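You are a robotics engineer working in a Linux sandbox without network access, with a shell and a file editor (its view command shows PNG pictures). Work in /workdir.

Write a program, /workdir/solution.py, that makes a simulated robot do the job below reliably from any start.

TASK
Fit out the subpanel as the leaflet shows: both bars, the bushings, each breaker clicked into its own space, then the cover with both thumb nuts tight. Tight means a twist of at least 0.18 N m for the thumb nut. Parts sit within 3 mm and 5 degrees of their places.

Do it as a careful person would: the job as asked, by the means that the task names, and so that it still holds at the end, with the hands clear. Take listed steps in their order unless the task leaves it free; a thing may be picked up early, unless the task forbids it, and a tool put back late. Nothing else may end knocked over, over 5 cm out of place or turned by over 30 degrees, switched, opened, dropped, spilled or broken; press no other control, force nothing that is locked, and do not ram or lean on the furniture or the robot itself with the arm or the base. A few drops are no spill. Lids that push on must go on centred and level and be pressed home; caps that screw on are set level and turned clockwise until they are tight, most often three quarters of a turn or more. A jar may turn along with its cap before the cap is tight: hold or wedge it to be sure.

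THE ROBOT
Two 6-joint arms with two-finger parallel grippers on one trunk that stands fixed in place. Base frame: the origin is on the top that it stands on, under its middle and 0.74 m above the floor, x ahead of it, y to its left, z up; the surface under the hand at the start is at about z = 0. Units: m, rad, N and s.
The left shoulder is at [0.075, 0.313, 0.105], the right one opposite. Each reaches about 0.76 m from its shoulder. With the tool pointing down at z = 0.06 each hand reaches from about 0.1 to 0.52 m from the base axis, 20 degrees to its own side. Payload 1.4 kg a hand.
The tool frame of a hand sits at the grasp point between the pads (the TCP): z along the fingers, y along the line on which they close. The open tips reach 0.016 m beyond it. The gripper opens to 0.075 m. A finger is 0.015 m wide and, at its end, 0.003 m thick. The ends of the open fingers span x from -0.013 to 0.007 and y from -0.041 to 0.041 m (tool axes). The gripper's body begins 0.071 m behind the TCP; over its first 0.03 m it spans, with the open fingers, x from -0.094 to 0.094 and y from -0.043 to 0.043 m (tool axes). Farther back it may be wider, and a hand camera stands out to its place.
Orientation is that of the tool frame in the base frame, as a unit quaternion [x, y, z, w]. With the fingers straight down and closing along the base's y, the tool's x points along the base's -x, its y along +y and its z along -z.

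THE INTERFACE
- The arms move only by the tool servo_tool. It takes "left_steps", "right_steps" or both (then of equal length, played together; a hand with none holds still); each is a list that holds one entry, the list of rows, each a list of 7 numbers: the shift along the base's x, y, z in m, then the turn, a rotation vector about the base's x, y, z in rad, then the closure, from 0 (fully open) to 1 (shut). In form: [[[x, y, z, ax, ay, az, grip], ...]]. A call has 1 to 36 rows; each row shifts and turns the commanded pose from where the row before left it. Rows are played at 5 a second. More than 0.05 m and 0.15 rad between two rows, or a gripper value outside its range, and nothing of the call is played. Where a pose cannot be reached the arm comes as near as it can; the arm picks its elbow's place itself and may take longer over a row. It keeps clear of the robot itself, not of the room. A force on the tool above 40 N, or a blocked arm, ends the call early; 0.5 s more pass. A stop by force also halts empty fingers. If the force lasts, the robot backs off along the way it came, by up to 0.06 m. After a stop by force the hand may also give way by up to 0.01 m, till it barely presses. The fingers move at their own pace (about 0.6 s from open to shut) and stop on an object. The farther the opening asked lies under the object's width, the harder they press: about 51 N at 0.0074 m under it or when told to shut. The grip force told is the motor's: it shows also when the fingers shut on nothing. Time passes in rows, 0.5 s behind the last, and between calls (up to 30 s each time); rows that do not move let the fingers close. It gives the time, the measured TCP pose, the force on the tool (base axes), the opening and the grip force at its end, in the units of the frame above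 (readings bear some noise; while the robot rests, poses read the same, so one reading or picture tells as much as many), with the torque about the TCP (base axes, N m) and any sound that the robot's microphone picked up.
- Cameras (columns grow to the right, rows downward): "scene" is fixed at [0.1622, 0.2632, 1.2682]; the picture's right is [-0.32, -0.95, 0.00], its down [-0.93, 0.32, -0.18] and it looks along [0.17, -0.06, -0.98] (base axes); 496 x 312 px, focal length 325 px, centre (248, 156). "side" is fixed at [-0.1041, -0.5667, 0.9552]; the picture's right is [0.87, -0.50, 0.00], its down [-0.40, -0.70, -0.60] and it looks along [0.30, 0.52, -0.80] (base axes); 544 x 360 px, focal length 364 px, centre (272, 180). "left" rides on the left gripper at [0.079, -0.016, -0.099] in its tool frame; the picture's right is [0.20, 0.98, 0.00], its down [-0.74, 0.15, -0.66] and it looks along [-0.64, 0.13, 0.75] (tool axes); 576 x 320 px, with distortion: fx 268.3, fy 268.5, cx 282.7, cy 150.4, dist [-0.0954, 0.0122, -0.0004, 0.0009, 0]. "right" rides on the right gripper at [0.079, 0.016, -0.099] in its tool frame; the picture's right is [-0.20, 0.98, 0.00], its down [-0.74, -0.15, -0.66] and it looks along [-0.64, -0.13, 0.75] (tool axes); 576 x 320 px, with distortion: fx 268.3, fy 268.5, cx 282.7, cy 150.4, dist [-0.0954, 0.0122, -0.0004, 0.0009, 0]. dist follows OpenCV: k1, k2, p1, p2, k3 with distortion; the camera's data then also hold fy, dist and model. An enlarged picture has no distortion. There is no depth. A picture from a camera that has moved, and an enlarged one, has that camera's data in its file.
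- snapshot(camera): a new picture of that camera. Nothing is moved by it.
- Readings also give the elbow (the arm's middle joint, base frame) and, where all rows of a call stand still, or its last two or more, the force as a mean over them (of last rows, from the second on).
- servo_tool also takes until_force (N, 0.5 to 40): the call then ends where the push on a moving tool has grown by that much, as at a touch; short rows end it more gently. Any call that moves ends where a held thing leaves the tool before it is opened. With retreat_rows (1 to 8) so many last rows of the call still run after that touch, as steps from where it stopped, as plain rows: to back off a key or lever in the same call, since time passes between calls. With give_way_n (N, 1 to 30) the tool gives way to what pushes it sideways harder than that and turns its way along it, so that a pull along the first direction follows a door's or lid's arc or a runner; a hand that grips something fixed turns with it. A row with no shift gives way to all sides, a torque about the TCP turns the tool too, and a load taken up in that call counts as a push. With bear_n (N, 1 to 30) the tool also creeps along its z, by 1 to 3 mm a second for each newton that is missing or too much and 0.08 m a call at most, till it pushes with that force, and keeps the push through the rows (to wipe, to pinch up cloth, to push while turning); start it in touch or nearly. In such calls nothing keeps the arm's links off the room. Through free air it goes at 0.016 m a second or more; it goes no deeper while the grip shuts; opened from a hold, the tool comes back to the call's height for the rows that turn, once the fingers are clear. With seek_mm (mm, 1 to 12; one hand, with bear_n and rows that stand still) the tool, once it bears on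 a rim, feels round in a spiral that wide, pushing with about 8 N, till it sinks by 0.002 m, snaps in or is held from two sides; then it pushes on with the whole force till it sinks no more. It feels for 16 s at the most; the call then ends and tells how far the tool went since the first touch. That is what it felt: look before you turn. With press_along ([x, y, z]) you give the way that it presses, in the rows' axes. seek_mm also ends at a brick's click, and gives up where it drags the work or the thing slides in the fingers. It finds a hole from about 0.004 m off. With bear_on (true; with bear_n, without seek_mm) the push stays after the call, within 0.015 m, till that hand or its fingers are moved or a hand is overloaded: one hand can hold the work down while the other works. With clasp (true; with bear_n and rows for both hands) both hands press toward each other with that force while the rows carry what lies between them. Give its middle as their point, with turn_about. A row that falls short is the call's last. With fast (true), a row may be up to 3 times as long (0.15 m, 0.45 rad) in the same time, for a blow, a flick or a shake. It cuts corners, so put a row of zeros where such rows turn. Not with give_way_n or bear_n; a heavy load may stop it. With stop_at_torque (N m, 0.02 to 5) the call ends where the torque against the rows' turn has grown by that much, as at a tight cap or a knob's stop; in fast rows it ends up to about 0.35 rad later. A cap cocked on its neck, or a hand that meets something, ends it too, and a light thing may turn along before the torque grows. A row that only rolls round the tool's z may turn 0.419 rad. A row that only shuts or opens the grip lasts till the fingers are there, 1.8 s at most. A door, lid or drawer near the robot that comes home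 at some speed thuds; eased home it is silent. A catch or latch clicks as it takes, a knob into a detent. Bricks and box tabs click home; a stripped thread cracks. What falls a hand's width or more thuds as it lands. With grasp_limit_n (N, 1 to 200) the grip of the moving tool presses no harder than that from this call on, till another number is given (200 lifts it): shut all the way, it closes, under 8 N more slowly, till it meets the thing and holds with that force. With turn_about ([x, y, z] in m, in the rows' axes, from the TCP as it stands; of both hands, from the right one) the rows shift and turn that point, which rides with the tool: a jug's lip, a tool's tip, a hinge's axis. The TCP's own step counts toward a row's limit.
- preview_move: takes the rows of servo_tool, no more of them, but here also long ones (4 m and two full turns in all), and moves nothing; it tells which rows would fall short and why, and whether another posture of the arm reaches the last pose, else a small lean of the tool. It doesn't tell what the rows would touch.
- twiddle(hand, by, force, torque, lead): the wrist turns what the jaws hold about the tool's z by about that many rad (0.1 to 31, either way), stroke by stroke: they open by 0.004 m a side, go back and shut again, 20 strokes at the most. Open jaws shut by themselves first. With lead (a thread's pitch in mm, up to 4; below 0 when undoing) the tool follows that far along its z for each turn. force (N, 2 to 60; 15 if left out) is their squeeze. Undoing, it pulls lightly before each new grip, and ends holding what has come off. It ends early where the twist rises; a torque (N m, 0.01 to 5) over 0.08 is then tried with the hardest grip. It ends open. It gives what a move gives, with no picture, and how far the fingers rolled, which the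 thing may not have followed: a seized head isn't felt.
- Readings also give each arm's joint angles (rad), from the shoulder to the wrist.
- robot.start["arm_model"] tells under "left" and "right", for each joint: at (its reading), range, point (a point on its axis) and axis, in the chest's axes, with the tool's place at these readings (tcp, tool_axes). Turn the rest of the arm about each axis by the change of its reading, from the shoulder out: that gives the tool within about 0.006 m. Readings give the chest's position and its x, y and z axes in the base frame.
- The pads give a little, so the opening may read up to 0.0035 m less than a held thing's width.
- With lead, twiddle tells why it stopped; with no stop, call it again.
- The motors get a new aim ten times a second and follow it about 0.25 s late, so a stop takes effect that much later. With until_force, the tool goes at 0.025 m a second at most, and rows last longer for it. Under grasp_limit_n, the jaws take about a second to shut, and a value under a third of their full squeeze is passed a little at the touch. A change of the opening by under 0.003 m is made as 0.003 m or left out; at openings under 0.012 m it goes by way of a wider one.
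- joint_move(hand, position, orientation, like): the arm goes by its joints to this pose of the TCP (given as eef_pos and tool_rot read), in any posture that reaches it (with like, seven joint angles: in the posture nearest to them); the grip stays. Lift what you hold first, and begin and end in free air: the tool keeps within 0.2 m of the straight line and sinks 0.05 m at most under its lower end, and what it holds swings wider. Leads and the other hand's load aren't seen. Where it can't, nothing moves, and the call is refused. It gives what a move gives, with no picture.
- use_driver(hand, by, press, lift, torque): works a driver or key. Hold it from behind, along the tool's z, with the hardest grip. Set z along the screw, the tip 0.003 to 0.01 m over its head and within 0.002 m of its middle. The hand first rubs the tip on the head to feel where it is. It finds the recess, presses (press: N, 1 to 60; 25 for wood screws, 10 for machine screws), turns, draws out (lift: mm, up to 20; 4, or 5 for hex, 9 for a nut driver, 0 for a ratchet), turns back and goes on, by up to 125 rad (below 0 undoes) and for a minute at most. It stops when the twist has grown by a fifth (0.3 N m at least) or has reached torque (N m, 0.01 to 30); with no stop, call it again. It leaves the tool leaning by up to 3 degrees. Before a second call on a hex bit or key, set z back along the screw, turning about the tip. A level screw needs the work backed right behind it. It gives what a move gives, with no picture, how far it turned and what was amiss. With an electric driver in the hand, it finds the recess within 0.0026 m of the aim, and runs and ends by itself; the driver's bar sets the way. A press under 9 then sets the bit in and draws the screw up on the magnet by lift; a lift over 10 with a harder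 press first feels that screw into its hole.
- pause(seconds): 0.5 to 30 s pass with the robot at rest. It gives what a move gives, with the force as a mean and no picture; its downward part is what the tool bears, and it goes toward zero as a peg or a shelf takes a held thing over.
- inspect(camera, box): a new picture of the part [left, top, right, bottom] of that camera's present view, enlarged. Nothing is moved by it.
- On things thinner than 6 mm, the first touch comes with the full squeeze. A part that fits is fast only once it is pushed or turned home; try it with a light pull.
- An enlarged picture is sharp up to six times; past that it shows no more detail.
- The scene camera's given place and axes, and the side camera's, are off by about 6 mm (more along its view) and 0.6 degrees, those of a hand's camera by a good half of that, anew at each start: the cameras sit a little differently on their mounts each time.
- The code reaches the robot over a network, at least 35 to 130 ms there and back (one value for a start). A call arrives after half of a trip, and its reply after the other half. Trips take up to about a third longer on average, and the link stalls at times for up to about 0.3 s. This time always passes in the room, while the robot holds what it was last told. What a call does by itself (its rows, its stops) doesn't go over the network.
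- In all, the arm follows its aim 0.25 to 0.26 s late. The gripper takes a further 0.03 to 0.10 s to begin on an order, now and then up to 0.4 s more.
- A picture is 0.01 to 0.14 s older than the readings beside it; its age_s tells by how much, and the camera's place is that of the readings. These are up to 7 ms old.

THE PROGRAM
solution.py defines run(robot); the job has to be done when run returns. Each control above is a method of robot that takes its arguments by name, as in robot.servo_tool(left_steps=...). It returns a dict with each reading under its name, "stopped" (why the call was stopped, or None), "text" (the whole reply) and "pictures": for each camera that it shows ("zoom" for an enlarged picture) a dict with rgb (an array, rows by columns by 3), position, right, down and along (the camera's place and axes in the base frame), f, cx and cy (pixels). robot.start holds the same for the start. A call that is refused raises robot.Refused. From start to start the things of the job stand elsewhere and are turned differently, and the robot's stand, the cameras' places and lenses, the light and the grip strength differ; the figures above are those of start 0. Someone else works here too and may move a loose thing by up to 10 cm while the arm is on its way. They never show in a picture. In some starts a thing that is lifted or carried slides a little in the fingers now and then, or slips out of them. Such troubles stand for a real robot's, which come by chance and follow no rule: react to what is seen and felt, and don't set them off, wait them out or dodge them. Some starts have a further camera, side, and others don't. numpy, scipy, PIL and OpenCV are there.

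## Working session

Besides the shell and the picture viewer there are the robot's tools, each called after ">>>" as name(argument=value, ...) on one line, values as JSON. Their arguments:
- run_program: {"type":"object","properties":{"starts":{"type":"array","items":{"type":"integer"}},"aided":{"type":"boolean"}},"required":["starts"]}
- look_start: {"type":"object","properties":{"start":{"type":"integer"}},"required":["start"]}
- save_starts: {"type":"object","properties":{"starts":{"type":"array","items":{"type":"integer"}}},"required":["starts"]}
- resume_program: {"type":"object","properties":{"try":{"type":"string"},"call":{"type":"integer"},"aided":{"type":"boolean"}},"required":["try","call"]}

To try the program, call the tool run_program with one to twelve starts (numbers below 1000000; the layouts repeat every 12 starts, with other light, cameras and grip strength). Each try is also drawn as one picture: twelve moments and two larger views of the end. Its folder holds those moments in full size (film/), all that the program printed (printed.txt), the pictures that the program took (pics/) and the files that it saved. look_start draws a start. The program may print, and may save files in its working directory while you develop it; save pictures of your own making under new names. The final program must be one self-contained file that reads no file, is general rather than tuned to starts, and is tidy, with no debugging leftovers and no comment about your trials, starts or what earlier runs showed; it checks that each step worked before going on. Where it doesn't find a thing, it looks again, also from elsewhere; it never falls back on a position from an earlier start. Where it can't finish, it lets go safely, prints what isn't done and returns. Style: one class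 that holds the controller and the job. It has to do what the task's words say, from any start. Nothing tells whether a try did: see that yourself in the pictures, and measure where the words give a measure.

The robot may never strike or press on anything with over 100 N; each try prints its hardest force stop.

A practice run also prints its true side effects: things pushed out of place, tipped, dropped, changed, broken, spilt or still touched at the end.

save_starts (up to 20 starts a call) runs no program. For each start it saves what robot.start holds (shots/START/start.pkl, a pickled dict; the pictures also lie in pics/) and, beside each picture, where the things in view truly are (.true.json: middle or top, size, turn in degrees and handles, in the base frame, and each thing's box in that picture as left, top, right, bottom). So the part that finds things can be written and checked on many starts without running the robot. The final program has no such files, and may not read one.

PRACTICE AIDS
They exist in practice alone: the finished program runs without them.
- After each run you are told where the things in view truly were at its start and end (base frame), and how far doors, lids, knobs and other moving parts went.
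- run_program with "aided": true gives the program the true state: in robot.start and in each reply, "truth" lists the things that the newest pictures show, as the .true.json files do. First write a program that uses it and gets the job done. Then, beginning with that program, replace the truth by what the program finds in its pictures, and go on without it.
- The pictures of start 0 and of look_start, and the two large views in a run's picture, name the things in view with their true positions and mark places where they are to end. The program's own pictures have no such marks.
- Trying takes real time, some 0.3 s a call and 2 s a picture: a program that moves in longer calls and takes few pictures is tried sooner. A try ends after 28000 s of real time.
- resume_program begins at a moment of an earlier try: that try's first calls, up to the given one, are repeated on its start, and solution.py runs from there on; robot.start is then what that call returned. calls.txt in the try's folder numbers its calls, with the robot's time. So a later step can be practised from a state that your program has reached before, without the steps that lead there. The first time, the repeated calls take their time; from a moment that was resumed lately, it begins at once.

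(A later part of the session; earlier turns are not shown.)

```bash
cd /workdir; cat src/e_body.py src/f_sense.py
```

```text
# ---------------------------------------------------------------- the robot's body

def tube(a, b, radius):
    """Points whose hull is a capsule."""
    ball = np.array([(x, y, z) for x in (-1, 0, 1) for y in (-1, 0, 1) for z in (-1, 0, 1) if x or y or z], float)
    ball *= radius / norm(ball, axis=1)[:, None]
    return np.vstack([a + ball, b + ball])


# One finger, level by level: z, x from, x to, thickness (mm).
FINGER = [(16, -7, 5, 3), (8, -13, 7, 5), (0, -20, 7, 8), (-22, -42, 8, 15), (-37, -62, 9, 23), (-50, -94, 10, 30),
          (-64, -94, 10, 30)]
PALM = [block(-94, 10, -48, 48, -88, -62), block(-94, -10, -34, 34, -140, -88)]


def finger(side, gap, first=0, last=None):
    """Corners (m, tool frame) of some levels of a finger."""
    return np.array([(x, side * (gap / MM / 2 + y), z) for z, x0, x1, thick in FINGER[first:last]
                     for x in (x0, x1) for y in (0, thick)]) * MM


def lens_side(hand):
    return 1 if hand == "right" else -1


def hand_bodies(hand, gap):
    camera = np.array([0.084, 0.016 * lens_side(hand), -0.107])
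    return ([finger(s, gap, i, i + 2) for s in (-1, 1) for i in range(len(FINGER) - 1)] + PALM
            + [tube(camera, camera, 0.024), tube(camera, np.array([-0.01, 0, -0.12]), 0.012)])


def arm_bodies(base, q, hand, gap):
    """Convex bodies of an arm, as points in the base frame."""
    frames = links(base, q)
    at = [T[:3, 3] for T in frames]
    crook = apply(frames[2], np.array([-0.055, 0, 0.045]))
    return ([FOOT.corners + at[0], tube(at[0], at[0] + 0.1 * UP, 0.045), tube(at[1], at[2], 0.045), tube(at[2], crook, 0.052),
             tube(crook, at[3], 0.045), tube(at[3], at[4], 0.052), tube(at[4], apply(frames[5], 0.05 * UP), 0.045)]
            + [apply(frames[6], body) for body in hand_bodies(hand, gap)])


def along_edges(solid, spacing):
    """Points on the edges of a prism."""
    k = len(solid) // 2
    pairs = [(a + i, a + (i + 1) % k) for a in (0, k) for i in range(k)] + [(i, k + i) for i in range(k)]
    points = np.vstack([np.linspace(solid[a], solid[b], int(norm(solid[a] - solid[b]) / spacing) + 2) for a, b in pairs])
    return np.unique(points.round(5), axis=0)


def finger_points(gap, spacing):
    rails = [finger(side, gap).reshape(-1, 4, 3) for side in (-1, 1)]
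    rails = [r[:, k] for r in rails for k in range(4)] + [r[2:, 1::2].mean(1) for r in rails]
    return np.vstack([np.linspace(a, b, int(norm(a - b) / spacing) + 1, endpoint=False)
                      for rail in rails for a, b in zip(rail, rail[1:])])


def hand_outline(hand):
    """Points (tool frame) on the shut hand, how each moves as the hand opens, and the room (m) that each needs."""
    camera = np.array([0.084, 0.016 * lens_side(hand), -0.107])
    balls = [(camera, 0.022), (camera * [0.6, 0.6, 1], 0.012), (np.array([-0.044, 0, -0.125]), 0.034)]
    fingers = finger_points(1e-6, 0.011)
    points = np.vstack([fingers, along_edges(PALM[0], 0.016)] + [tube(c, c, r)[:26:2] for c, r in balls])
    opens = np.sign(points) * [0, 0.5, 0] * (np.arange(len(points)) < len(fingers))[:, None]
    return points, opens, 0.0005 + 0.04 * norm(points - [0, 0, 0.014], axis=1)


OUTLINES = {hand: hand_outline(hand) for hand in HANDS}


def hand_points(hand, gaps):
    points, opens, needs = OUTLINES[hand]
    return points + np.asarray(gaps)[..., None, None] * opens, needs


def capsules(frames):
    """An arm from its foot to its hand, as ends and radii."""
    at, sideways = [T[..., :3, 3] for T in frames], 0.015 * frames[0][..., :3, 1]
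    crook = at[2] + frames[2][..., :3, :3] @ [-0.055, 0, 0.045]
    return [(at[0], at[0] + 0.05 * UP, 0.045), (at[1] - sideways, at[1] + sideways, 0.05), (at[1], at[2], 0.032),
            (at[2], crook, 0.05), (crook, at[3], 0.042), (at[3], at[4], 0.045),
            (at[4], at[5] + 0.05 * frames[5][..., :3, 2], 0.042)]


def from_capsules(points, bodies):
    """Distances of points (..., n, 3) from the nearest of some capsules."""
    out = np.inf
    for a, b, radius in bodies:
        a, b = a[..., None, :], b[..., None, :]
        t = (((points - a) * (b - a)).sum(-1) / ((b - a) ** 2).sum(-1)).clip(0, 1)
        out = np.minimum(out, norm(points - a - t[..., None] * (b - a), axis=-1) - radius)
    return out


def from_solids(solids, hulls, points, most):
    """Distances of points (n, 3) from the nearest of some convex solids, up to a most for each."""
    out = np.zeros(len(points)) + most
    for solid, hull in zip(solids, hulls):
        i = np.flatnonzero(points[:, 2] < solid[:, 2].max() + out)
        away = norm(np.maximum(np.maximum(solid.min(0) - points[i], points[i] - solid.max(0)), 0), axis=1)
        i, away = i[away < out[i]], away[away < out[i]]
        out[i] = np.minimum(out[i], np.maximum(away, (points[i] @ hull[:, :3].T + hull[:, 3]).max(1)))
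    return out


def clearance(obstacles, points, needs, most):
    """For sets of points (sets, n, 3), the least room that is left to shapes at their places."""
    flat, need = points.reshape(-1, 3), np.tile(needs, len(points))
    out = np.full(len(flat), most)
    for s, T, extra in obstacles:
        corners, reach = apply(T, s.corners), out + need + extra
        low, high = corners.min(0), corners.max(0)
        i = np.flatnonzero(flat[:, 2] < high[2] + reach)
        i = i[(np.maximum(low[:2] - flat[i, :2], flat[i, :2] - high[:2]) < reach[i, None]).all(1)]
        if len(i):
            out[i] = from_solids(s.solids, s.hulls, apply(inv(T), flat[i]), reach[i]) - need[i] - extra
    return out.reshape(points.shape[:2]).min(1)


FOOT = shape([(block(-38, 38, -102, 102, 0, 8), "dark")], step=50, patch=50)
POLE = [(np.array([-0.02, 0, 0]), np.array([-0.02, 0, 0.03]), 0.064), (np.array([-0.02, 0, 0]), np.array([-0.2, 0, 0.6]), 0.04)]
TRUNK = [tube(*capsule) for capsule in POLE]


# ---------------------------------------------------------------- ways to hold things

OPEN, SPARE = 0.075, 10 * MM


def grasps_of(s, axis, width, aim, depth, limits, rolls, towards=2, cost=0.0, steepest=-1):
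    """Grasps (tool poses in a thing's frame) that close along one of its axes, rolled about that axis.

    Unrolled, the fingers come down the axis named by towards. Their tips lie some depth beyond the aim and
    within the limits (mm). Grasps rolled no more than steepest also serve to fit the thing into its place.
    """
    closing, found = np.eye(3)[axis], []
    tip, opened = np.array([(-7, 0, 16), (5, 0, 16)]) * MM, finger_points(width * MM + SPARE, 2 * MM)
    for roll in rolls:
        for y in (closing, -closing):
            z = rot(closing * rad(roll)) @ -np.eye(3)[towards]
            G = pose(np.zeros(3), np.c_[np.cross(y, z), y, z])
            G = shifted(G, np.array(aim) * MM - apply(G, np.array([-2.5, 0, 16 - depth]) * MM))
            low, high = np.array(limits[0]) * MM - apply(G, tip).min(0), np.array(limits[1]) * MM - apply(G, tip).max(0)
            G = shifted(G, np.where(low > high, (low + high) / 2, np.clip(0, low, high)))
            for lift in np.arange(0, 4, 0.5):
                if from_solids(s.solids, s.hulls, apply(mm(z=lift) @ G, opened), 0.01).min() > 3.2 * MM:
                    found.append(NS(G=mm(z=lift) @ G, width=width * MM, opening=width * MM + SPARE, axis=axis, odd=False,
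                                    cost=cost + 0.08 * lift, fitting=(roll / 50) ** 2 if abs(roll) <= steepest else np.inf))
                    break
    return found


def ways_to_hold(k):
    s, upright, around = k.shape, range(-60, 61, 10), range(-180, 180, 20)
    half = s.corners[:, 1].max() / MM
    if k.family == "breaker":
        sides = [roll for roll in range(-180, 180, 15) if abs(abs(roll) - 90) <= 45]
        return (grasps_of(s, 0, 40, (0, 0, 55), 6, [(0, 3.5 - half, 49.5), (0, half - 3.5, 70)], range(-120, 121, 6), steepest=18)
                + grasps_of(s, 1, 2 * half, (0, 0, 36), 4, [(-34, 0, 3), (34, 0, 44)], range(-120, 121, 20), cost=0.1)
                + [g for x in (-29, 29) for g in grasps_of(s, 2, 46, (x, 0, 23), 6, [(-36, 3.5 - half, 23), (36, half - 3.5, 23)],
                                                          sides, towards=0, cost=0.5)])
    if k.family == "bar":
        return (grasps_of(s, 1, 14, (0, 0, 7.5), 5, [(-40, 0, 3), (40, 0, 12)], [*upright, 180], steepest=30)
                + grasps_of(s, 2, 15, (0, 0, 7.5), 4, [(-40, -4, 7.5), (40, 4, 7.5)], around, towards=1, cost=0.3))
    if k.family == "bushing":
        return (grasps_of(s, 1, 16, (0, 0, 13), 7, [(-13, 0, 4), (13, 0, 22)], sorted({*upright, *around}), steepest=40)
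                + grasps_of(s, 0, 32, (0, 0, 20), 4, [(0, -5, 14), (0, 5, 23)], range(-180, 180, 5), cost=0.3, steepest=50))
    if k.family == "nut":
        one = grasps_of(s, 1, 25, (0, 0, 7.5), 5, [(-9, 0, 3), (9, 0, 12)], [*upright, 180], steepest=0)
        return [NS(**{**vars(g), "G": rz(yaw) @ g.G}) for yaw in range(0, 180, 30) for g in one]
    return grasps_of(s, 0, 8, (-10, 0, 13), 8, [(-10, -25, 5.5), (-10, 25, 20)], upright, steepest=30)


def grips_of(k):
    """The blocks of a thing that fingers can close on: axis, and least and greatest x, y and z (mm)."""
    half = k.shape.corners[:, 1].max() / MM
    return {"breaker": [(0, (-20, -half, 46), (20, half, 60)), (1, (-37, -half, 0), (37, half, 46)),
                        (2, (20, -half, 0), (37, half, 46)), (2, (-37, -half, 0), (-20, half, 46)),
                        (2, (-20, -half, 0), (2, half, 60))],
            "bar": [(axis, (-45, -7, 0), (45, 7, 15)) for axis in (1, 2)],
            "bushing": [(axis, (-16, -8, 0), (16, 8, 26)) for axis in range(3)],
            "nut": [(1, (-6, -12.5, 0), (6, 12.5, 15)), (2, (-9, -9, 0), (9, 9, 15))],
            "cover": [(0, (-14, -30, 2), (-6, 30, 22))]}[k.family]


def odd_grasps(k, place, reachable):
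    """Grasps that are tilted or skewed to a thing's faces, for one that lies awkwardly."""
    rng, found, count = np.random.default_rng(0), [], 12000
    pad = np.array([(x, 0, z) for z in np.arange(15, -12, -2) for x in np.arange(4, -7 - 0.75 * (16 - z), -2)]) * MM
    for axis, low, high in grips_of(k):
        low, high, normal = np.array(low) * MM, np.array(high) * MM, place[:3, axis]
        if abs(normal[2]) > 0.5:
            continue
        width, thin = high[axis] - low[axis], high[axis] - low[axis] < 0.017
        lean, azimuth = rad(60) * np.sqrt(rng.random(count)), rng.uniform(0, 2 * np.pi, count)
        z = np.c_[np.sin(lean) * np.cos(azimuth), np.sin(lean) * np.sin(azimuth), -np.cos(lean)]
        spin = turn(2, rng.uniform(0, 2 * np.pi, count) * (k.family == "nut" and axis == 1))
        skew = rng.normal(0, rad(25 if thin else 8), count)
        y = (turn(2, skew) @ place @ spin)[:, :3, axis] * rng.choice([-1, 1], (count, 1))
        y = np.cross(z, np.cross(UP, y))
        y /= norm(y, axis=1)[:, None]
        G = np.tile(np.eye(4), (count, 1, 1))
        G[:, :3, :3] = np.swapaxes((place @ spin)[:, :3, :3], 1, 2) @ np.stack([np.cross(y, z), y, z], -1)
        aim = np.where(np.arange(3) == axis, (low + high) / 2, rng.uniform(low, high, (count, 3)))
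        G[:, :3, 3] = aim - G[:, :3, :3] @ [-0.001, 0, 0.016]
        tilt, square = np.abs(np.arcsin(y[:, 2])), np.abs(G[:, axis, 1])
        opening = np.minimum(width / square + 0.02 * np.abs(np.tan(skew)) + 0.015 * np.tan(tilt) + SPARE - 2 * MM, OPEN)
        i = np.flatnonzero((tilt < rad(28)) & (square > 0.68) & (apply(place, aim)[:, 2] < 0.04))
        i = i[reachable(place @ spin[i] @ G[i])][:1200]
        areas = []
        for side in (-1, 1):
            points = apply(G[i], pad) + side * G[i, None, :3, 1] * (width / 2 / square[i])[:, None, None]
            areas.append(4 * np.delete((points > low) & (points < high), axis, -1).all(-1).sum(1))
        i, area = i[np.min(areas, 0) > 50], np.min(areas, 0)[np.min(areas, 0) > 50]
        fingers = finger_points(1e-6, 3 * MM)
        fingers = fingers[fingers[:, 2] > -0.04]
        fingers = apply(spin[i] @ G[i], fingers + np.sign(fingers) * [0, 0.5, 0] * opening[i, None, None])
        free = (clearance([(k.shape, np.eye(4), 0)], fingers, np.zeros(fingers.shape[1]), 0.01) > 2.2 * MM) \
            & (apply(place, fingers)[..., 2].min(1) > 2 * MM)
        cost = 1 + (tilt[i] / rad(20)) ** 2 + (skew[i] / rad(35 if thin else 15)) ** 2 + 60 / area \
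            + 10 * norm(aim[i] - k.shape.centre, axis=1)
        found += [NS(G=spin[j] @ G[j], width=width, opening=opening[j], axis=axis, odd=True, cost=c, fitting=np.inf)
                  for j, c in zip(i[free], cost[free])]
    return found


for each in KINDS.values():
    each.grasps = ways_to_hold(each) if each.name not in ("box", "leaflet", "carton") else []
    skin = np.vstack([each.shape.edge, each.shape.spot])
    each.skin = np.vstack([each.shape.corners[::1 + len(each.shape.corners) // 50], skin[::1 + len(skin) // 110]])


# ---------------------------------------------------------------- the controller and the job

BREAKERS = ["orange", "yellow", "white", "blue", "yellow", "yellow", "white"]
STOCK = {"box": 1, "leaflet": 1, "cover": 1, "carton": 1, **{c + " breaker": BREAKERS.count(c) for c in BREAKERS},
         "bushing": 3, "ground bar": 1, "neutral bar": 1, "nut": 2}
SEARCHES = [["box"], ["leaflet"], ["cover"], ["carton"], [name for name in STOCK if "breaker" in name],
            ["bushing"], ["ground bar"], ["neutral bar"], ["nut"]]
BYSTANDERS = {"leaflet": 15 * MM, "carton": 8 * MM}
HOVER, CELL = 0.045, 0.004
TABLE_CORNER, TABLE_CELLS = np.array([-0.15, -1.05]), (240, 525)


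class Fitter:
    """Holds what is known of the arms, the cameras and the things in one Kalman filter, and does the job.

    A step that goes wrong raises RuntimeError; the job then looks round and tries it anew.
    """

    def __init__(self, robot):
        start = robot.start
        self.robot, self.things, self.box, self.busy = robot, [], None, False
        self.x, self.P = np.zeros(0), np.zeros((0, 0))
        self.slats, self.to_slats = np.zeros(TABLE_CELLS, np.uint8), np.ones(TABLE_CELLS)
        self.arms = [NS(name=hand, base=np.add(start["chest position"], start["arm_model"][hand]["point"][0])[:2],
                        slot=self.allot(ARM_GUESS, ARM_DOUBT), q=None, held=None, opening=OPEN) for hand in HANDS]
        self.scene = NS(name="scene", slot=self.allot(np.zeros(6), spread(5, 5, 10, 0.6, 0.6, 0.6)))
        self.read(start)
        for source in [self.scene, *self.arms]:
            v = view(start["pictures"][source.name])
            source.size, source.f, source.c = np.array(v.blind.shape[::-1]), v.f, v.c
            source.lens = v.T if source is self.scene else inv(source.read) @ v.T

    # ------------------------------------------------------------ what is known

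    def allot(self, mean, doubt):
        slot = slice(len(self.x), len(self.x) + len(mean))
        self.x, self.P = np.r_[self.x, mean], np.pad(self.P, (0, len(mean)))
        self.P[slot, slot] = doubt
        return slot

    def fade(self, slot, keep, doubt):
        """Keep only a share of what is known of some numbers, and add doubt."""
        self.x[slot] *= keep
        self.P[slot] *= keep
        self.P[:, slot] *= keep
        self.P[slot, slot] += doubt

    def read(self, reply):
        self.reply = reply
        for a in self.arms:
            self.note_pose(a, pose(reply[a.name + "_eef_pos"], Rotation.from_quat(reply[a.name + "_tool_rot"]).as_matrix()))
            a.gap, a.force = reply[a.name + "_finger_gap"], np.array(reply[a.name + "_wrist_force"])

    def note_pose(self, a, read):
        q = inverse(a.base, read)[0]
        keep = 1 if a.q is None else np.exp(-norm(q - a.q) / 0.8)
        self.fade(slice(a.slot.start + LOCAL.start, a.slot.start + LOCAL.stop), keep, (1 - keep ** 2) * LOCAL_SPREAD)
        a.read, a.q = read, q

    def posture(self, a):
        """The angles at which the joints truly stand."""
        return a.q + bend(a.base, a.q, self.x[a.slot])

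    def tool(self, a, learnt=None):
        learnt = self.x[a.slot] if learnt is None else learnt
        return forward(a.base, a.q + bend(a.base, a.q, learnt)) @ twist(learnt[LOCAL])

    def eye(self, source, learnt=None):
        learnt = self.x[source.slot] if learnt is None else learnt
        if source is self.scene:
            return source.lens @ twist(learnt)
        return self.tool(source, learnt) @ source.lens @ twist(learnt[MOUNT])

    def frame(self, parent):
        """A thing's pose is kept in the frame of what bears it: the table (None), the box or an arm."""
        return np.eye(4) if parent is None else self.box.T if parent is self.box else self.tool(parent)

    def place_of(self, thing):
        return self.frame(thing.parent) @ thing.T

    def hand_over(self, thing, parent, place, doubt):
        """Note that something else bears a thing now; the doubt is in that one's axes."""
        thing.parent, thing.T = parent, inv(self.frame(parent)) @ place
        self.fade(thing.slot, 0, doubt)
        for a in self.arms:
            a.held = thing if parent is a else None if a.held is thing else a.held
            self.x[a.slot][LOAD] = MASS.get(a.held.kind.family, 0.02) if a.held else 0

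    def loosen(self, thing, doubt):
        """Allow for a held thing having shifted and turned about the fingers' pads."""
        L = lever(apply(thing.T, thing.kind.shape.centre) - [0, 0, 0.01])
        self.fade(thing.slot, 1, L @ doubt @ L.T)

    def loose(self):
        return [t for t in self.things if t.parent is None and t is not self.box]

    # ------------------------------------------------------------ looking

    def shot(self, source, box):
        return self.robot.inspect(camera=source.name, box=[float(b) for b in box])["pictures"]["zoom"]

    def picture(self, source, around=None):
        """A picture with the robot masked out. A hand's camera can zoom in round some points."""
        if source is self.scene:
            tiles = [[self.shot(source, np.r_[source.size * (i, j), source.size * (i + 1, j + 1)] / 3)
                      for i in range(3)] for j in range(3)]
            v = view({**tiles[0][0], "rgb": np.vstack([np.hstack([tile["rgb"] for tile in row]) for row in tiles])})
        else:
            low, size = np.zeros(2), source.size
            if around is not None:
                uv = pixels(NS(T=self.eye(source), f=source.f, c=source.c), around).clip(0, size)
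                finest = source.f / norm(around.mean(0) - self.eye(source)[:3, 3]) / 3300
                size = size * ((np.ptp(uv, axis=0) + 24) / size).max().clip(min(finest, 1), 1)
                low = ((uv.min(0) + uv.max(0) - size) / 2).clip(0, source.size - size)
            v = view(self.shot(source, np.r_[low, low + size]))
            self.note_pose(source, v.T @ inv(source.lens))
        v.source, v.T, learnt = source, self.eye(source), self.x[source.slot]
        v.rates = np.array([untwist(self.eye(source, learnt + step) @ inv(v.T)) for step in 1e-5 * np.eye(len(learnt))]).T / 1e-5
        bodies = list(TRUNK)
        for a in self.arms:
            parts = arm_bodies(a.base, self.posture(a), a.name, a.gap)
            bodies += parts[:4] if a is source else parts
        blot(v, bodies)
        if source is not self.scene:
            blot(v, [apply(self.tool(source), body) for body in hand_bodies(source.name, source.gap)[:-2]], int(v.f / 90))
        return v

    def covering(self, v, thing):
        """The shapes and places of the things that may hide part of one in a picture."""
        def outline(t):
            uv = pixels(v, apply(self.place_of(t), t.kind.shape.corners))
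            return uv.min(0), uv.max(0)
        low, high = outline(thing)
        return [(t.kind.shape, self.place_of(t)) for t in self.things if t is not thing and not t.lost
                and (outline(t)[0] < high).all() and (outline(t)[1] > low).all()]

    def sensitivity(self, v, thing):
        """How a thing's pose, as a picture shows it, depends on all that the filter holds."""
        centre, H = apply(self.place_of(thing), thing.kind.shape.centre), np.zeros((6, len(self.x)))
        H[:, v.source.slot] = -lever(centre) @ v.rates
        if thing.parent is v.source:
            H[:, v.source.slot][:, np.r_[:MOUNT.start, MOUNT.stop:len(ARM_GUESS)]] = 0
        elif thing.parent is not None and thing.parent is self.box:
            H[:, self.box.slot] = lever(centre - apply(self.box.T, self.box.kind.shape.centre))
        H[:, thing.slot] = np.kron(np.eye(2), self.frame(thing.parent)[:3, :3])
        return H

    def observe(self, v, thing):
        """Find a thing near where it is expected and learn from it. True if it is there, None if it is out of sight."""
        k, place, H, others = thing.kind, self.place_of(thing), self.sensitivity(v, thing), self.covering(v, thing)
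        doubt = H @ self.P @ H.T + spread(*[0.2] * 6)
        found = track(v, k, place, doubt, others)
        found.seen = None if found.count < 25 else found.match > 0.3
        if v.odds is not None and thing.parent is None and thing is not self.box:
            found.verdict = judge(v, k, found.T, others)
            found.seen = True if plausible(found.verdict) else False if found.verdict.shown > 0.6 else None
        if found.seen:
            noise = inv(found.info + inv(spread(*[300] * 6)))
            off = (np.eye(6) + noise @ inv(4 * doubt)) @ apart(k.shape, found.T, place)
            noise = noise * (1 + found.count / 150) + spread(*[0.15] * 6)
            found.surprise = off @ np.linalg.solve(doubt + noise, off)
            gain = self.P @ H.T @ inv((doubt + noise) * max(1, found.surprise / 20))
            self.x += gain @ off
            self.P -= gain @ H @ self.P
            self.P = (self.P + self.P.T) / 2
            for t in self.things:
                t.T = about(apply(t.T, t.kind.shape.centre), self.x[t.slot]) @ t.T
                self.x[t.slot] = 0
            v.T = self.eye(v.source)
        return found

    def check(self, v, first=()):
        """Go over the things that a picture should show well. Those that it doesn't show count as lost."""
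        read_colours(v)
        for thing in [self.box] * (self.box is not None) + list(first) + [t for t in self.loose() if t not in first]:
            centre = apply(thing.T, thing.kind.shape.centre)
            large = v.f * thing.kind.size / norm(centre - v.T[:3, 3]) > (12 if v.source is self.scene else 20)
            if large and thing.kind.name not in BYSTANDERS and apply(inv(v.T), centre)[2] > 0.03:
                seen = self.observe(v, thing).seen
                if seen is not None and thing is not self.box:
                    thing.lost = not seen

    def missing(self, name):
        return STOCK[name] - sum(t.kind.name == name and not t.lost for t in self.things)

    def search(self, v, every_rest=False):
        """Look in a checked picture for the things that are missing."""
        rest = NS(**{**vars(v), "blind": v.blind.copy(), "odds": v.odds.copy(), "strokes": {}})
        for thing in self.things:
            if not thing.lost:
                blot(rest, [apply(self.place_of(thing), solid) for solid in thing.kind.shape.solids],
                     12 if thing.kind.name == "leaflet" else 2)
        for names in SEARCHES:
            names = [name for name in names if self.missing(name) and (v.source is self.scene or name not in BYSTANDERS)]
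            rest.T = v.T
            for found in find(rest, [KINDS[n] for n in names], sum(map(self.missing, names)), every_rest) if names else ():
                if self.missing(found.kind.name):
                    self.adopt(v, found)
        if v.source is self.scene:
            self.map_slats(rest)

    def adopt(self, v, found):
        """Take note of a thing that was found on the table."""
        k = found.kind
        lost = sorted((t for t in self.things if t.lost and t.kind is k), key=lambda t: distance(t.T, found.T)[0])
        self.things = [t for t in self.things if t not in lost[:1]]
        if k.name == "cover":
            place, doubt = found.T, spread(15, 15, 6, 2.5, 2.5, 5)
        else:
            place, doubt = settled(k, found.T), spread(15, 15, 0.1, 0.1, 0.1, 8)
        thing = NS(slot=self.allot(np.zeros(6), doubt), kind=k, T=place, parent=None, lost=False)
        self.things.append(thing)
        if k.name == "box":
            self.box = thing
        if k.name not in BYSTANDERS:
            self.observe(v, thing)

    def map_slats(self, v):
        """Note where the cover's wooden stand lies, or may lie hidden under it."""
        for cover in [t for t in self.loose() if t.kind.name == "cover" and not t.lost and not self.slats.any()]:
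            cells = np.stack(np.meshgrid(*map(np.arange, TABLE_CELLS), indexing="ij"), -1) * CELL + TABLE_CORNER
            points = np.dstack([cells, np.full(TABLE_CELLS, 0.008)])
            local = np.abs(apply(inv(cover.T), points))
            brown = lookup(v.odds, COLOURS.index("brown"), pixels(v, points)) > 0.3
            brown = cv2.morphologyEx(brown.astype(np.uint8), cv2.MORPH_OPEN, np.ones((2, 2), np.uint8))
            self.slats = (brown & (norm(local, axis=2) < 0.35) | (local[..., :2] < (0.097, 0.147)).all(-1)).astype(np.uint8)
            self.to_slats = cv2.distanceTransform(1 - self.slats, cv2.DIST_L2, 5) * CELL
```

```bash
cd /workdir; cat src/g_move.py src/h_job.py
```

```text
    # ------------------------------------------------------------ room to move

    def other(self, a):
        return self.arms[a is self.arms[0]]

    def obstacles(self, skip=None):
        return ([(t.kind.shape, self.place_of(t), BYSTANDERS.get(t.kind.name, 0)) for t in self.things
                 if t is not skip and (t.parent is None or t.parent is self.box)]
                + [(FOOT, pose([*a.base, 0]), 0) for a in self.arms])

    def over_slats(self, points):
        i, j = np.moveaxis(np.rint((points[..., :2] - TABLE_CORNER) / CELL).astype(int).clip(0, np.array(TABLE_CELLS) - 1), -1, 0)
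        return np.hypot(self.to_slats[i, j], np.maximum(points[..., 2] - 0.012, 0))

    def room(self, a, postures, gap, skip=None, beside=None, most=0.025):
        """For postures of an arm, the least room that is left round it, and the height of its lowest point.

        The thing named by skip is left out, whether it lies or is held; beside is the other arm's posture.
        """
        frames, b = links(a.base, postures), self.other(a)
        local, needs = hand_points(a.name, gap)
        points, bodies, stout = apply(frames[6], local), capsules(frames), np.zeros(len(needs))
        if a.held and a.held is not skip:
            skin = apply(a.held.T, a.held.kind.skin)
            points = np.concatenate([points, apply(frames[6], skin)], 1)
            needs, stout = np.r_[needs, 0.02 * norm(skin, axis=1)], np.r_[stout, 0.1 * norm(skin, axis=1)]
        lowest, own = points[..., 2].min(1), (from_capsules(points, bodies[:3]) - stout).min(1)
        balls = [(p + t * (q - p), radius + 0.008) for p, q, radius in bodies[3:] for t in (0.33, 0.67, 1)]
        points = np.concatenate([points, np.stack([p for p, _ in balls], 1)], 1)
        needs = np.r_[needs, [radius for _, radius in balls]]
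        theirs = links(b.base, self.posture(b) if beside is None else beside)
        theirs = POLE + capsules(theirs) + [(theirs[5][:3, 3], theirs[6][:3, 3], 0.11)]
        around = np.minimum(from_capsules(points, theirs) - 0.005 - needs, 3 * (points[..., 2] - needs))
        if skip is None or skip.kind.name != "cover":
            around = np.minimum(around, self.over_slats(points) - needs)
        return np.min([own, around.min(1), clearance(self.obstacles(skip), points, needs, most)], 0), lowest

    def nearest(self, a, T):
        """The posture that brings the tool to a place, leaning from the pose as far as the joints need it."""
        low, high = (limits + self.x[a.slot][OFFSETS] for limits in (JOINT_LOW + [0.05, 0.05, 0.45, 0.05, 0.05, 0.05], JOINT_HIGH - 0.05))
        for _ in range(6):
            q = inverse(a.base, T)[0].clip(low, high)
            T = pose(T[:3, 3], forward(a.base, q)[:3, :3])
        return q

    def clear_way(self, a, corners, gap):
        """Postures along straight lines between some, if they keep clear of everything and, far from the ends, high."""
        way = np.vstack([corners[0]] + [np.linspace(p, q, int(np.abs(q - p).max() / 0.025) + 2)[1:] for p, q in zip(corners, corners[1:])])
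        T = forward(a.base, way)
        gone = np.r_[0, np.cumsum(norm(np.diff(T[:, :3, 3], axis=0), axis=1) + 0.05 * norm(np.diff(way, axis=0), axis=1))]
        i = np.unique(np.r_[np.searchsorted(gone, np.arange(0, gone[-1], 0.012)), len(way) - 1])
        room, lowest = self.room(a, way[i], gap)
        from_ends = np.array([gone[i], gone[-1] - gone[i]])
        need_room = np.minimum(room[[0, -1], None] - 0.002 - 0.3 * np.maximum(room[[0, -1], None], 0) + 0.12 * from_ends, 0.015).min(0)
        need_height = np.minimum(lowest[[0, -1], None] - 0.012 + 0.45 * from_ends, 0.078).min(0)
        return way if (room >= need_room).all() and (lowest >= need_height).all() else None

    def route(self, a, goal, gap):
        """A clear way to a posture: straight, or lifted at the ends, or by way of postures higher up."""
        ends, rng = (self.posture(a), goal), np.random.default_rng(0)
        first, last = ([q] + [self.nearest(a, shifted(forward(a.base, q), dz * UP)) for dz in (0.025, 0.05, 0.08)] for q in ends)
        trials = [first[:i] + last[:j][::-1] for i, j in ((1, 1), (2, 2), (3, 3), (4, 4), (1, 3), (3, 1), (2, 4), (4, 2))]
        for share, i, j in [(share, i, j) for share in (0.4, 1) for i, j in ((3, 3), (1, 1), (4, 4), (1, 4), (4, 1))]:
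            raised = [q + share * (np.r_[q[0], RAISED, 0, q[5]] - q) for q in (first[i - 1], last[j - 1])]
            trials.append(first[:i] + raised + last[:j][::-1])
        for _ in range(60):
            i, j = rng.integers(1, 5, 2)
            middle = (ends[0] + ends[1]) / 2
            raised = [np.r_[q[0], RAISED, 0, q[5]] + rng.normal(size=6) * [0.3, 0.3, 0.3, 0.3, 0.3, 0.5]
                      for q in (ends if rng.random() < 0.6 else [middle])]
            trials.append(first[:i] + [q.clip(JOINT_LOW + 0.1, JOINT_HIGH - 0.1) for q in raised] + last[:j][::-1])
        for corners in trials:
            way = self.clear_way(a, corners, gap)
            if way is not None:
                return way
        raise RuntimeError(f"the {a.name} arm finds no clear way")

    # ------------------------------------------------------------ moving

    def play(self, a, poses, **options):
        """Lead the tool through poses, as its readings go. Tells why it was stopped, if it was."""
        poses = [a.read, *poses]
        rows = [[*map(float, B[:3, 3] - A[:3, 3]), *map(float, rotvec(B @ inv(A))), float(np.clip(1 - a.opening / OPEN, 0, 1))]
                for A, B in zip(poses, poses[1:])]
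        for first in range(0, len(rows), 36):
            self.read(self.robot.servo_tool(**{a.name + "_steps": [rows[first:first + 36]]}, **options))
            if self.reply["stopped"]:
                break
        return self.reply["stopped"]

    def reading_for(self, a, q):
        """What the tool's pose reads when the joints truly stand at q."""
        learnt = self.x[a.slot]
        return forward(a.base, q - bend(a.base, q - bend(a.base, q, learnt), learnt))

    def travel(self, a, goal, opening=None, alone=False):
        """Go to a posture by a clear way, after the other arm has made room."""
        b = self.other(a)
        if not alone and np.abs(self.posture(b) - self.parking(b)).max() > 0.15:
            self.travel(b, self.parking(b), alone=True)
        if opening is not None and opening < a.opening - 0.003:
            self.set_fingers(a, opening)
        way = self.route(a, goal, a.gap if opening is None else opening)
        a.opening = a.opening if opening is None or a.gap < opening else opening
        T = forward(a.base, way)
        effort = np.r_[0, np.cumsum(np.max([norm(np.diff(T[:, :3, 3], axis=0), axis=1) / 0.042, norm(rotvec(T[1:] @ inv(T[:-1])), axis=1) / 0.13,
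                                            np.abs(np.diff(way, axis=0)).max(1) / 0.16], 0) + 1e-9)]
        rows = int(effort[-1]) + 5
        pace = np.minimum(np.minimum(np.arange(rows), np.arange(rows)[::-1]) * 0.3 + 0.2, 1)
        at = np.cumsum(pace) / pace.sum() * effort[-1]
        poses = [self.reading_for(a, q) for q in np.array([np.interp(at, effort, column) for column in way.T]).T]
        stopped = self.play(a, poses)
        if stopped or distance(a.read, poses[-1])[0] > 0.015:
            raise RuntimeError(f"the {a.name} arm was held up on its way: {stopped}")
        if opening is not None and opening != a.opening:
            self.set_fingers(a, opening)

    def parking(self, a):
        return np.r_[np.sign(a.base[1]) * 1.9, RAISED, 0, 0]

    def glide(self, a, T, speed=0.06, **options):
        """Move the tool straight to a true pose nearby. Tells why it was stopped, if it was."""
        goal = self.reading_for(a, inverse(a.base, T @ inv(twist(self.x[a.slot][LOCAL])))[0])
        shift, angle = distance(a.read, goal)
        rows = int(max(shift / (0.2 * speed), angle / (60 * speed))) + 1
        return self.play(a, [between(a.read, goal, (i + 1) / rows) for i in range(rows)], **options)

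    def settle(self, a, T, within=0.6 * MM, tries=4, speed=0.06):
        """Bring the tool to a true pose nearby, through free air, and make up for the joints' friction."""
        for _ in range(tries):
            shift, angle = distance(self.tool(a), T)
            if shift < within and angle < 0.3 + 0.5 * within / MM:
                break
            stopped = self.glide(a, T, speed)
            if stopped:
                raise RuntimeError(f"the {a.name} hand was held up: {stopped}")

    def set_fingers(self, a, opening, **options):
        a.opening = opening
        self.play(a, [a.read], **options)

    # ------------------------------------------------------------ planning how a thing gets to its place

    def strain(self, a, thing, places, grasps, exact=True):
        """The cost of holding a thing at places by grasps; only the exact one heeds what is in the way."""
        q, margin = self.reach(a, np.array(places)[:, None] @ np.array([g.G for g in grasps]).reshape(-1, 4, 4))
        cost = np.where(margin > 0, 0.35 * np.exp(-np.maximum(margin, 0) / 0.15), np.inf)
        which = np.isfinite(cost)
        if exact and which.any():
            openings = np.broadcast_to([g.opening for g in grasps], cost.shape)[which]
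            room = self.room(a, q[which], openings, thing, self.parking(self.other(a)), 0.012)[0]
            cost[which] += np.where(room > 0, 1.5 * np.exp(-np.maximum(room, 0) / 0.003), np.inf)
        return cost

    def reach(self, a, tools):
        """Postures for tool poses, and what the joints have to spare (rad) there and a little higher up."""
        offsets = self.x[a.slot][OFFSETS]
        q, margin = inverse(a.base, tools, offsets)
        return q, np.minimum(margin - 0.055, inverse(a.base, shifted(tools, 0.02 * UP), offsets)[1] - 0.02)

    def first_grasps(self, thing, banned):
        """The grasps to plan with, and what it costs each arm to begin with each."""
        grasps, here = list(thing.kind.grasps), self.place_of(thing)
        if thing.parent is not None and thing.parent is not self.box:
            grasps.append(NS(**{**vars(thing.grasp), "G": inv(thing.T)}))
            return grasps, np.array([[np.inf] * (len(grasps) - 1) + [0 if a is thing.parent else np.inf] for a in self.arms])

        def costs(some):
            cost = np.array([self.strain(a, thing, [here], some)[0] for a in self.arms])
            for a, T in banned:
                cost[self.arms.index(a), [max(np.divide(distance(here @ g.G, T), (0.012, 12))) < 1 for g in some]] = np.inf
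            return cost

        begin = costs(grasps)
        if (begin + [g.cost for g in grasps]).min() > 1.5:
            odd = odd_grasps(thing.kind, here, lambda tools: np.any([self.reach(a, tools)[1] > 0 for a in self.arms], 0))
            cost = costs(odd)
            best = np.argsort(cost.min(0) + [g.cost for g in odd])[:8]
            grasps, begin = grasps + [odd[i] for i in best], np.c_[begin, cost[:, best]]
        return grasps, begin

    def free_spots(self, thing):
        """Spots on the table where a thing could be put down, with the cost of each."""
        radius = norm((thing.kind.shape.corners - thing.kind.shape.centre)[:, :2], axis=1).max()
        spots = grid(600, 20) + [0, self.box.T[1, 3], 0.01]
        spots = spots[(spots[:, 0] > 0.05) & (spots[:, 0] < 0.53)]
        obstacles = self.obstacles(thing) + [(SLAB, self.place_of(t) * [[1], [1], [0], [1]] + np.diag([0, 0, 1, 0]), 0)
                                             for t in self.loose() if t is not thing and t.kind.name == "cover"]
        room = np.min([clearance(obstacles, spots[:, None], np.zeros(1), radius + 0.07), self.over_slats(spots),
                       from_capsules(spots, POLE), *[norm(spots[:, :2] - a.base, axis=1) - 0.09 for a in self.arms]], 0) - radius
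        picked = []
        for i in np.argsort(norm(spots - self.box.T[:3, 3], axis=1) / 10 - room):
            if room[i] > 0.015 and all(norm(spots[i] - spots[j]) > 0.045 for j in picked):
                picked.append(i)
        return spots[picked] * [1, 1, 0], 0.8 * np.exp(-room[picked] / 0.02)

    def plan(self, thing, goals, banned=()):
        """The next carry on the cheapest way to one of the goals: arm, grasp, where to, and whether that is the goal.

        Arms and grasps change at spots on the table. What is in the way is only worked out for the spots on that way.
        Banned are pairs of an arm and a tool pose that have failed.
        """
        k, here = thing.kind, self.place_of(thing)
        grasps, begin = self.first_grasps(thing, banned)
        own = np.array([g.cost for g in grasps]) + 1
        at_goals = np.array([[self.fitting_strain(a, thing, goal, grasps, banned) for a in self.arms] for goal in goals])
        places, stay, at_places = [], np.zeros(0), np.zeros((0, *begin.shape))
        if np.isfinite(begin.min()) and (begin + own + at_goals.min(0)).min() > 2.4:
            spots, costs = self.free_spots(thing)
            costs += 0.6 * (norm(spots - here[:3, 3], axis=1) + norm(spots - self.box.T[:3, 3], axis=1))
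            lying = max(k.rests, key=lambda rest: rest[2, :3] @ here[2, :3])
            for rest in [k.rests[0]] + [lying] * (lying is not k.rests[0]):
                more = [shifted(rz(yaw) @ rest, spot) for spot in spots for yaw in range(0, 360, 15)]
                above = [i for i, g in enumerate(grasps) if (rest is lying if g.odd else self.above_table(rest @ g.G, g.opening))]
                table = np.full((len(more), *begin.shape), np.inf)
                for n, a in enumerate(self.arms) if more else ():
                    table[:, n, above] = self.strain(a, thing, more, [grasps[i] for i in above], False) + 0.1
                places, at_places, stay = places + more, np.concatenate([at_places, table]), np.r_[stay, np.repeat(costs, 24)]
        exact, regular = np.zeros(len(places), bool), np.where([g.odd for g in grasps], np.inf, own)
        while exact.sum() < 200:
            onward, from_place = at_goals.min(0), np.full(len(places), np.inf)
            for _ in range(3 if places else 0):
                from_place = stay + 0.025 * exact.sum() * ~exact + (at_places + regular + onward).min((1, 2))
                onward = np.minimum(onward, (at_places + from_place[:, None, None]).min(0))
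            total, carries = begin + own + onward, []
            cost = total.min()
            if not np.isfinite(cost):
                break
            while len(carries) < 5 and (not carries or carries[-1][2] is not None):
                n, i = np.unravel_index(total.argmin(), total.shape)
                p = None if at_goals[:, n, i].min() <= onward[n, i] else (at_places[:, n, i] + from_place).argmin()
                carries.append((n, i, p))
                total = total if p is None else at_places[p] + regular + onward
            unsure = [p for _, _, p in carries if p is not None and not exact[p]]
            if not unsure:
                n, i, p = carries[0]
                return NS(thing=thing, arm=self.arms[n], grasp=grasps[i], final=p is None, cost=cost,
                          place=goals[at_goals[:, n, i].argmin()] if p is None else places[p])
            for p in unsure:
                exact[p] = True
                for n, a in enumerate(self.arms):
                    chosen = np.flatnonzero(np.isfinite(at_places[p, n]))
                    at_places[p, n, chosen] = self.strain(a, thing, [places[p]], [grasps[i] for i in chosen])[0]
        return None

    @staticmethod
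    def above_table(T, opening):
        points, needs = hand_points("left", opening)
        return (points @ T[2, :3] + T[2, 3] > needs).all()

    def fitting_strain(self, a, thing, goal, grasps, banned):
        """The cost of holding a thing in its place, or as near to it as the fingers can go."""
        cost = np.array([g.fitting for g in grasps])
        which = np.flatnonzero(np.isfinite(cost))
        short = np.array([self.held_short(thing.kind, grasps[i]) for i in which])
        raised = [NS(G=shifted(grasps[i].G, height * UP), opening=grasps[i].opening) for i, height in zip(which, short)]
        cost[which] += self.strain(a, thing, [goal], raised)[0] + 40 * short
        for b, T in banned:
            cost[which[[b is a and max(np.divide(distance(goal @ g.G, T), (0.012, 8))) < 1 for g in raised]]] = np.inf
        return cost

    @staticmethod
    def held_short(k, grasp):
        """How far above its seat a thing has to be let go, so that the fingers stay off the box's rim."""
        if k.name != "bushing" or grasp.axis != 0:
            return 0.0
        tips = apply(grasp.G, finger_points(0.032, 2 * MM))
        return (RIM + 3 - NOTCH_SEAT) * MM - tips[np.abs(tips[:, 1]) < 0.008, 2].min()

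    # ------------------------------------------------------------ getting to know the room

    def survey(self):
        """Look over the table until everything is found, with the arms out of the way if need be."""
        for swing in (None, 1.9, 0.6, 2.45, -0.3):
            for a in self.arms if swing is not None else ():
                if not a.held and self.box:
                    self.travel(a, np.r_[np.sign(a.base[1]) * swing, RAISED, 0, 0], alone=True)
            v = self.picture(self.scene)
            self.check(v)
            self.search(v, every_rest=swing is not None and self.busy)
            if not any(self.missing(name) for name in STOCK):
                break
        self.things = [t for t in self.things if not t.lost]

    def calibrate(self, a, count):
        """Look at the box from very different postures, to learn where the hand and its camera truly are."""
        rng, middle = np.random.default_rng(1), apply(self.box.T, self.box.kind.shape.centre)
        azimuth = np.arctan2(*(middle[:2] - a.base)[::-1])
        Q = rng.uniform([azimuth - 0.9, -0.5, 0.9, 0.2, -0.8, -1.9], [azimuth + 0.9, 0.9, 2.2, 1.45, 0.8, 1.9], (30000, 6))
        x, y, z = apply(inv(forward(a.base, Q) @ a.lens), middle[None])[:, 0].T
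        Q = Q[(z > 0.2) & (z < 0.38) & (np.abs(x / z) < 0.35) & (np.abs(y / z + 0.15) < 0.15)][:200]
        room, lowest = self.room(a, Q, OPEN, beside=self.parking(self.other(a)), most=0.05)
        Q, used = Q[(room > 0.04) & (lowest > 0.12)], []
        for _ in range(count):
            far = np.min([norm((Q - q) * [1, 1.5, 1.5, 1.5, 1.5, 0.7], axis=1) for q in used], 0) if used else np.zeros(len(Q))
            used.append(Q[(far - 0.2 * np.abs(Q - self.posture(a)).max(1)).argmax()])
            self.travel(a, used[-1])
            self.check(self.picture(a))

    # ------------------------------------------------------------ taking and putting down

    def hover(self, a, T, opening=None):
        self.travel(a, self.nearest(a, shifted(T, HOVER * UP)), opening)

    def rise(self, a, height=HOVER):
        self.settle(a, forward(a.base, self.nearest(a, shifted(self.tool(a), height * UP))), 4 * MM, speed=0.08)

    def corners_of(self, thing, grow=0.0):
        s = thing.kind.shape
        return apply(self.place_of(thing), s.corners + grow * np.sign(s.corners - s.centre))

    def take(self, a, thing, g):
        """Pick a thing up by a grasp."""
        k = thing.kind
        self.hover(a, thing.T @ g.G, g.opening)
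        for _ in range(3):
            self.fade(thing.slot, 1, spread(1, 1, 0, 0, 0, 1.5))
            self.check(self.picture(a), [thing])
            if any(t.lost for t in self.things):
                raise RuntimeError("a thing is not where it was")
            over = self.nearest(a, shifted(thing.T @ g.G, HOVER * UP))
            shift, angle = distance(self.tool(a), forward(a.base, over))
            if shift < 0.008 and angle < 6:
                break
            self.travel(a, over)
        if k.name != "cover":
            self.observe(self.picture(a, self.corners_of(thing, 0.004)), thing)
        if not np.isfinite(self.strain(a, thing, [thing.T], [g])).all():
            raise RuntimeError(f"there is no room to take the {k.name} this way")
        T = thing.T @ g.G
        self.settle(a, shifted(T, 0.022 * UP), 1.5 * MM, 2, 0.08)
        self.settle(a, shifted(T, 0.006 * UP), 1.0 * MM, 2)
        self.settle(a, T, 0.8 * MM, 2)
        self.set_fingers(a, 0.0)
        if not g.width - 0.005 < a.gap < g.opening - 0.006:
            self.let_go(a, g)
            raise RuntimeError(f"the fingers did not close on the {k.name}")
        self.hand_over(thing, a, self.tool(a) @ inv(g.G), spread(*[0.1] * 6))
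        self.loosen(thing, spread(1, 0.2, 1, 0.5, 0.8, 0.5))
        thing.grasp, a.holding_gap = g, a.gap
        self.rise(a, 0.03)
        self.look_at_load(a)

    def look_at_load(self, a):
        """See how the thing in a hand sits."""
        thing = a.held
        self.loosen(thing, spread(0.4, 0.05, 0.4, 0.1, 0.5, 0.1))
        if a.gap < thing.grasp.width - 0.006:
            raise RuntimeError(f"the {thing.kind.name} has left the fingers")
        return self.observe(self.picture(a, self.corners_of(thing, 0.004)), thing)

    def let_go(self, a, grasp):
        self.set_fingers(a, grasp.opening)
        self.rise(a)

    def carry_to(self, a, place):
        return place @ inv(a.held.T)

    def put_down(self, a, place):
        """Set the thing in a hand down on the table."""
        thing = a.held
        self.hover(a, self.carry_to(a, place))
        self.check(self.picture(a))
        self.look_at_load(a)
        T = self.carry_to(a, place)
        self.settle(a, shifted(T, 0.010 * UP), 1.0 * MM, 3)
        self.settle(a, shifted(T, 0.003 * UP), 0.8 * MM, 2)
        self.glide(a, shifted(T, -0.5 * MM * UP), 0.02)
        self.hand_over(thing, None, settled(thing.kind, self.place_of(thing)), spread(1.5, 1.5, 0.1, 0.1, 0.1, 2))
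        self.let_go(a, thing.grasp)

    def fetch(self, name, seats):
        """Get a thing of a kind into a hand, held so that it can go into one of its seats (box frame)."""
        for _ in range(5):
            goals = [self.box.T @ seat for seat in seats]
            carries = [c for c in (self.plan(t, goals) for t in self.loose() if t.kind.name == name) if c]
            if not carries:
                raise RuntimeError(f"no way was found to fetch a {name}")
            carry = min(carries, key=lambda c: c.cost)
            self.take(carry.arm, carry.thing, carry.grasp)
            if carry.final:
                return carry.arm, inv(self.box.T) @ carry.place
            self.put_down(carry.arm, carry.place)
        raise RuntimeError(f"the {name} did not get into a fitting grasp")

    # ------------------------------------------------------------ fitting things into the box

    def held_at(self, a, seat, height, aside=0.0):
        """The tool pose that holds a thing some height (mm) over its seat."""
        return self.box.T @ mm(0, aside, height) @ seat @ inv(a.held.T)

    def sight(self, a):
        """See the box and the thing in the hand in one picture."""
        self.loosen(a.held, spread(0.3, 0.05, 0.3, 0.1, 0.4, 0.1))
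        v = self.picture(a)
        return self.observe(v, self.box), self.observe(v, a.held)

    def line_up(self, a, seat, entry):
        """Bring the thing in a hand to just over where it starts to enter its seat."""
        aside = -5 if a.held.kind.family == "breaker" else 0
        self.travel(a, self.nearest(a, self.held_at(a, seat, entry + 25, aside)))
        self.sight(a)
        self.settle(a, self.held_at(a, seat, entry + 6, aside / 2), 1.5 * MM, 2)
        self.settle(a, self.held_at(a, seat, entry + 3), 0.8 * MM, 2)
        self.sight(a)
        self.settle(a, self.held_at(a, seat, entry + 2), 0.4 * MM, 5)

    def misfit(self, thing, seat):
        """How far a thing is from a seat: shift (mm, box axes) and turn (degrees)."""
        T = inv(self.box.T) @ self.place_of(thing)
        return (T[:3, 3] - seat[:3, 3]) / MM, np.degrees(rotvec(T @ inv(seat)))


ENTRY = {"bar": 10, "bushing": RIM - NOTCH_SEAT, "breaker": 11, "cover": POST_TOP - RIM, "nut": POST_TOP - RIM - 2}


def steps():
    """The leaflet's steps: the kind of thing and the poses (box frame) in any of which it sits right."""
    def either_way(T):
        return [T @ rz(90), T @ rz(-90)]
    found = [("neutral bar", either_way(mm(BAR_X, BAR_Y, BAR_SEAT))), ("ground bar", either_way(mm(BAR_X, -BAR_Y, BAR_SEAT)))]
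    found += [("bushing", either_way(mm(WALL_X, y, NOTCH_SEAT))) for y in NOTCHES]
    left = 4 * PITCH
    for colour in BREAKERS:
        width = PITCH * (2 if colour == "orange" else 1)
        found.append((colour + " breaker", [mm(RAIL_X, left - width / 2, RAIL_TOP)]))
        left -= width
    return found + [("cover", [mm(z=RIM)])] + [("nut", [mm(POST_X, y, RIM + 2)]) for y in (POST_Y, -POST_Y)]
```

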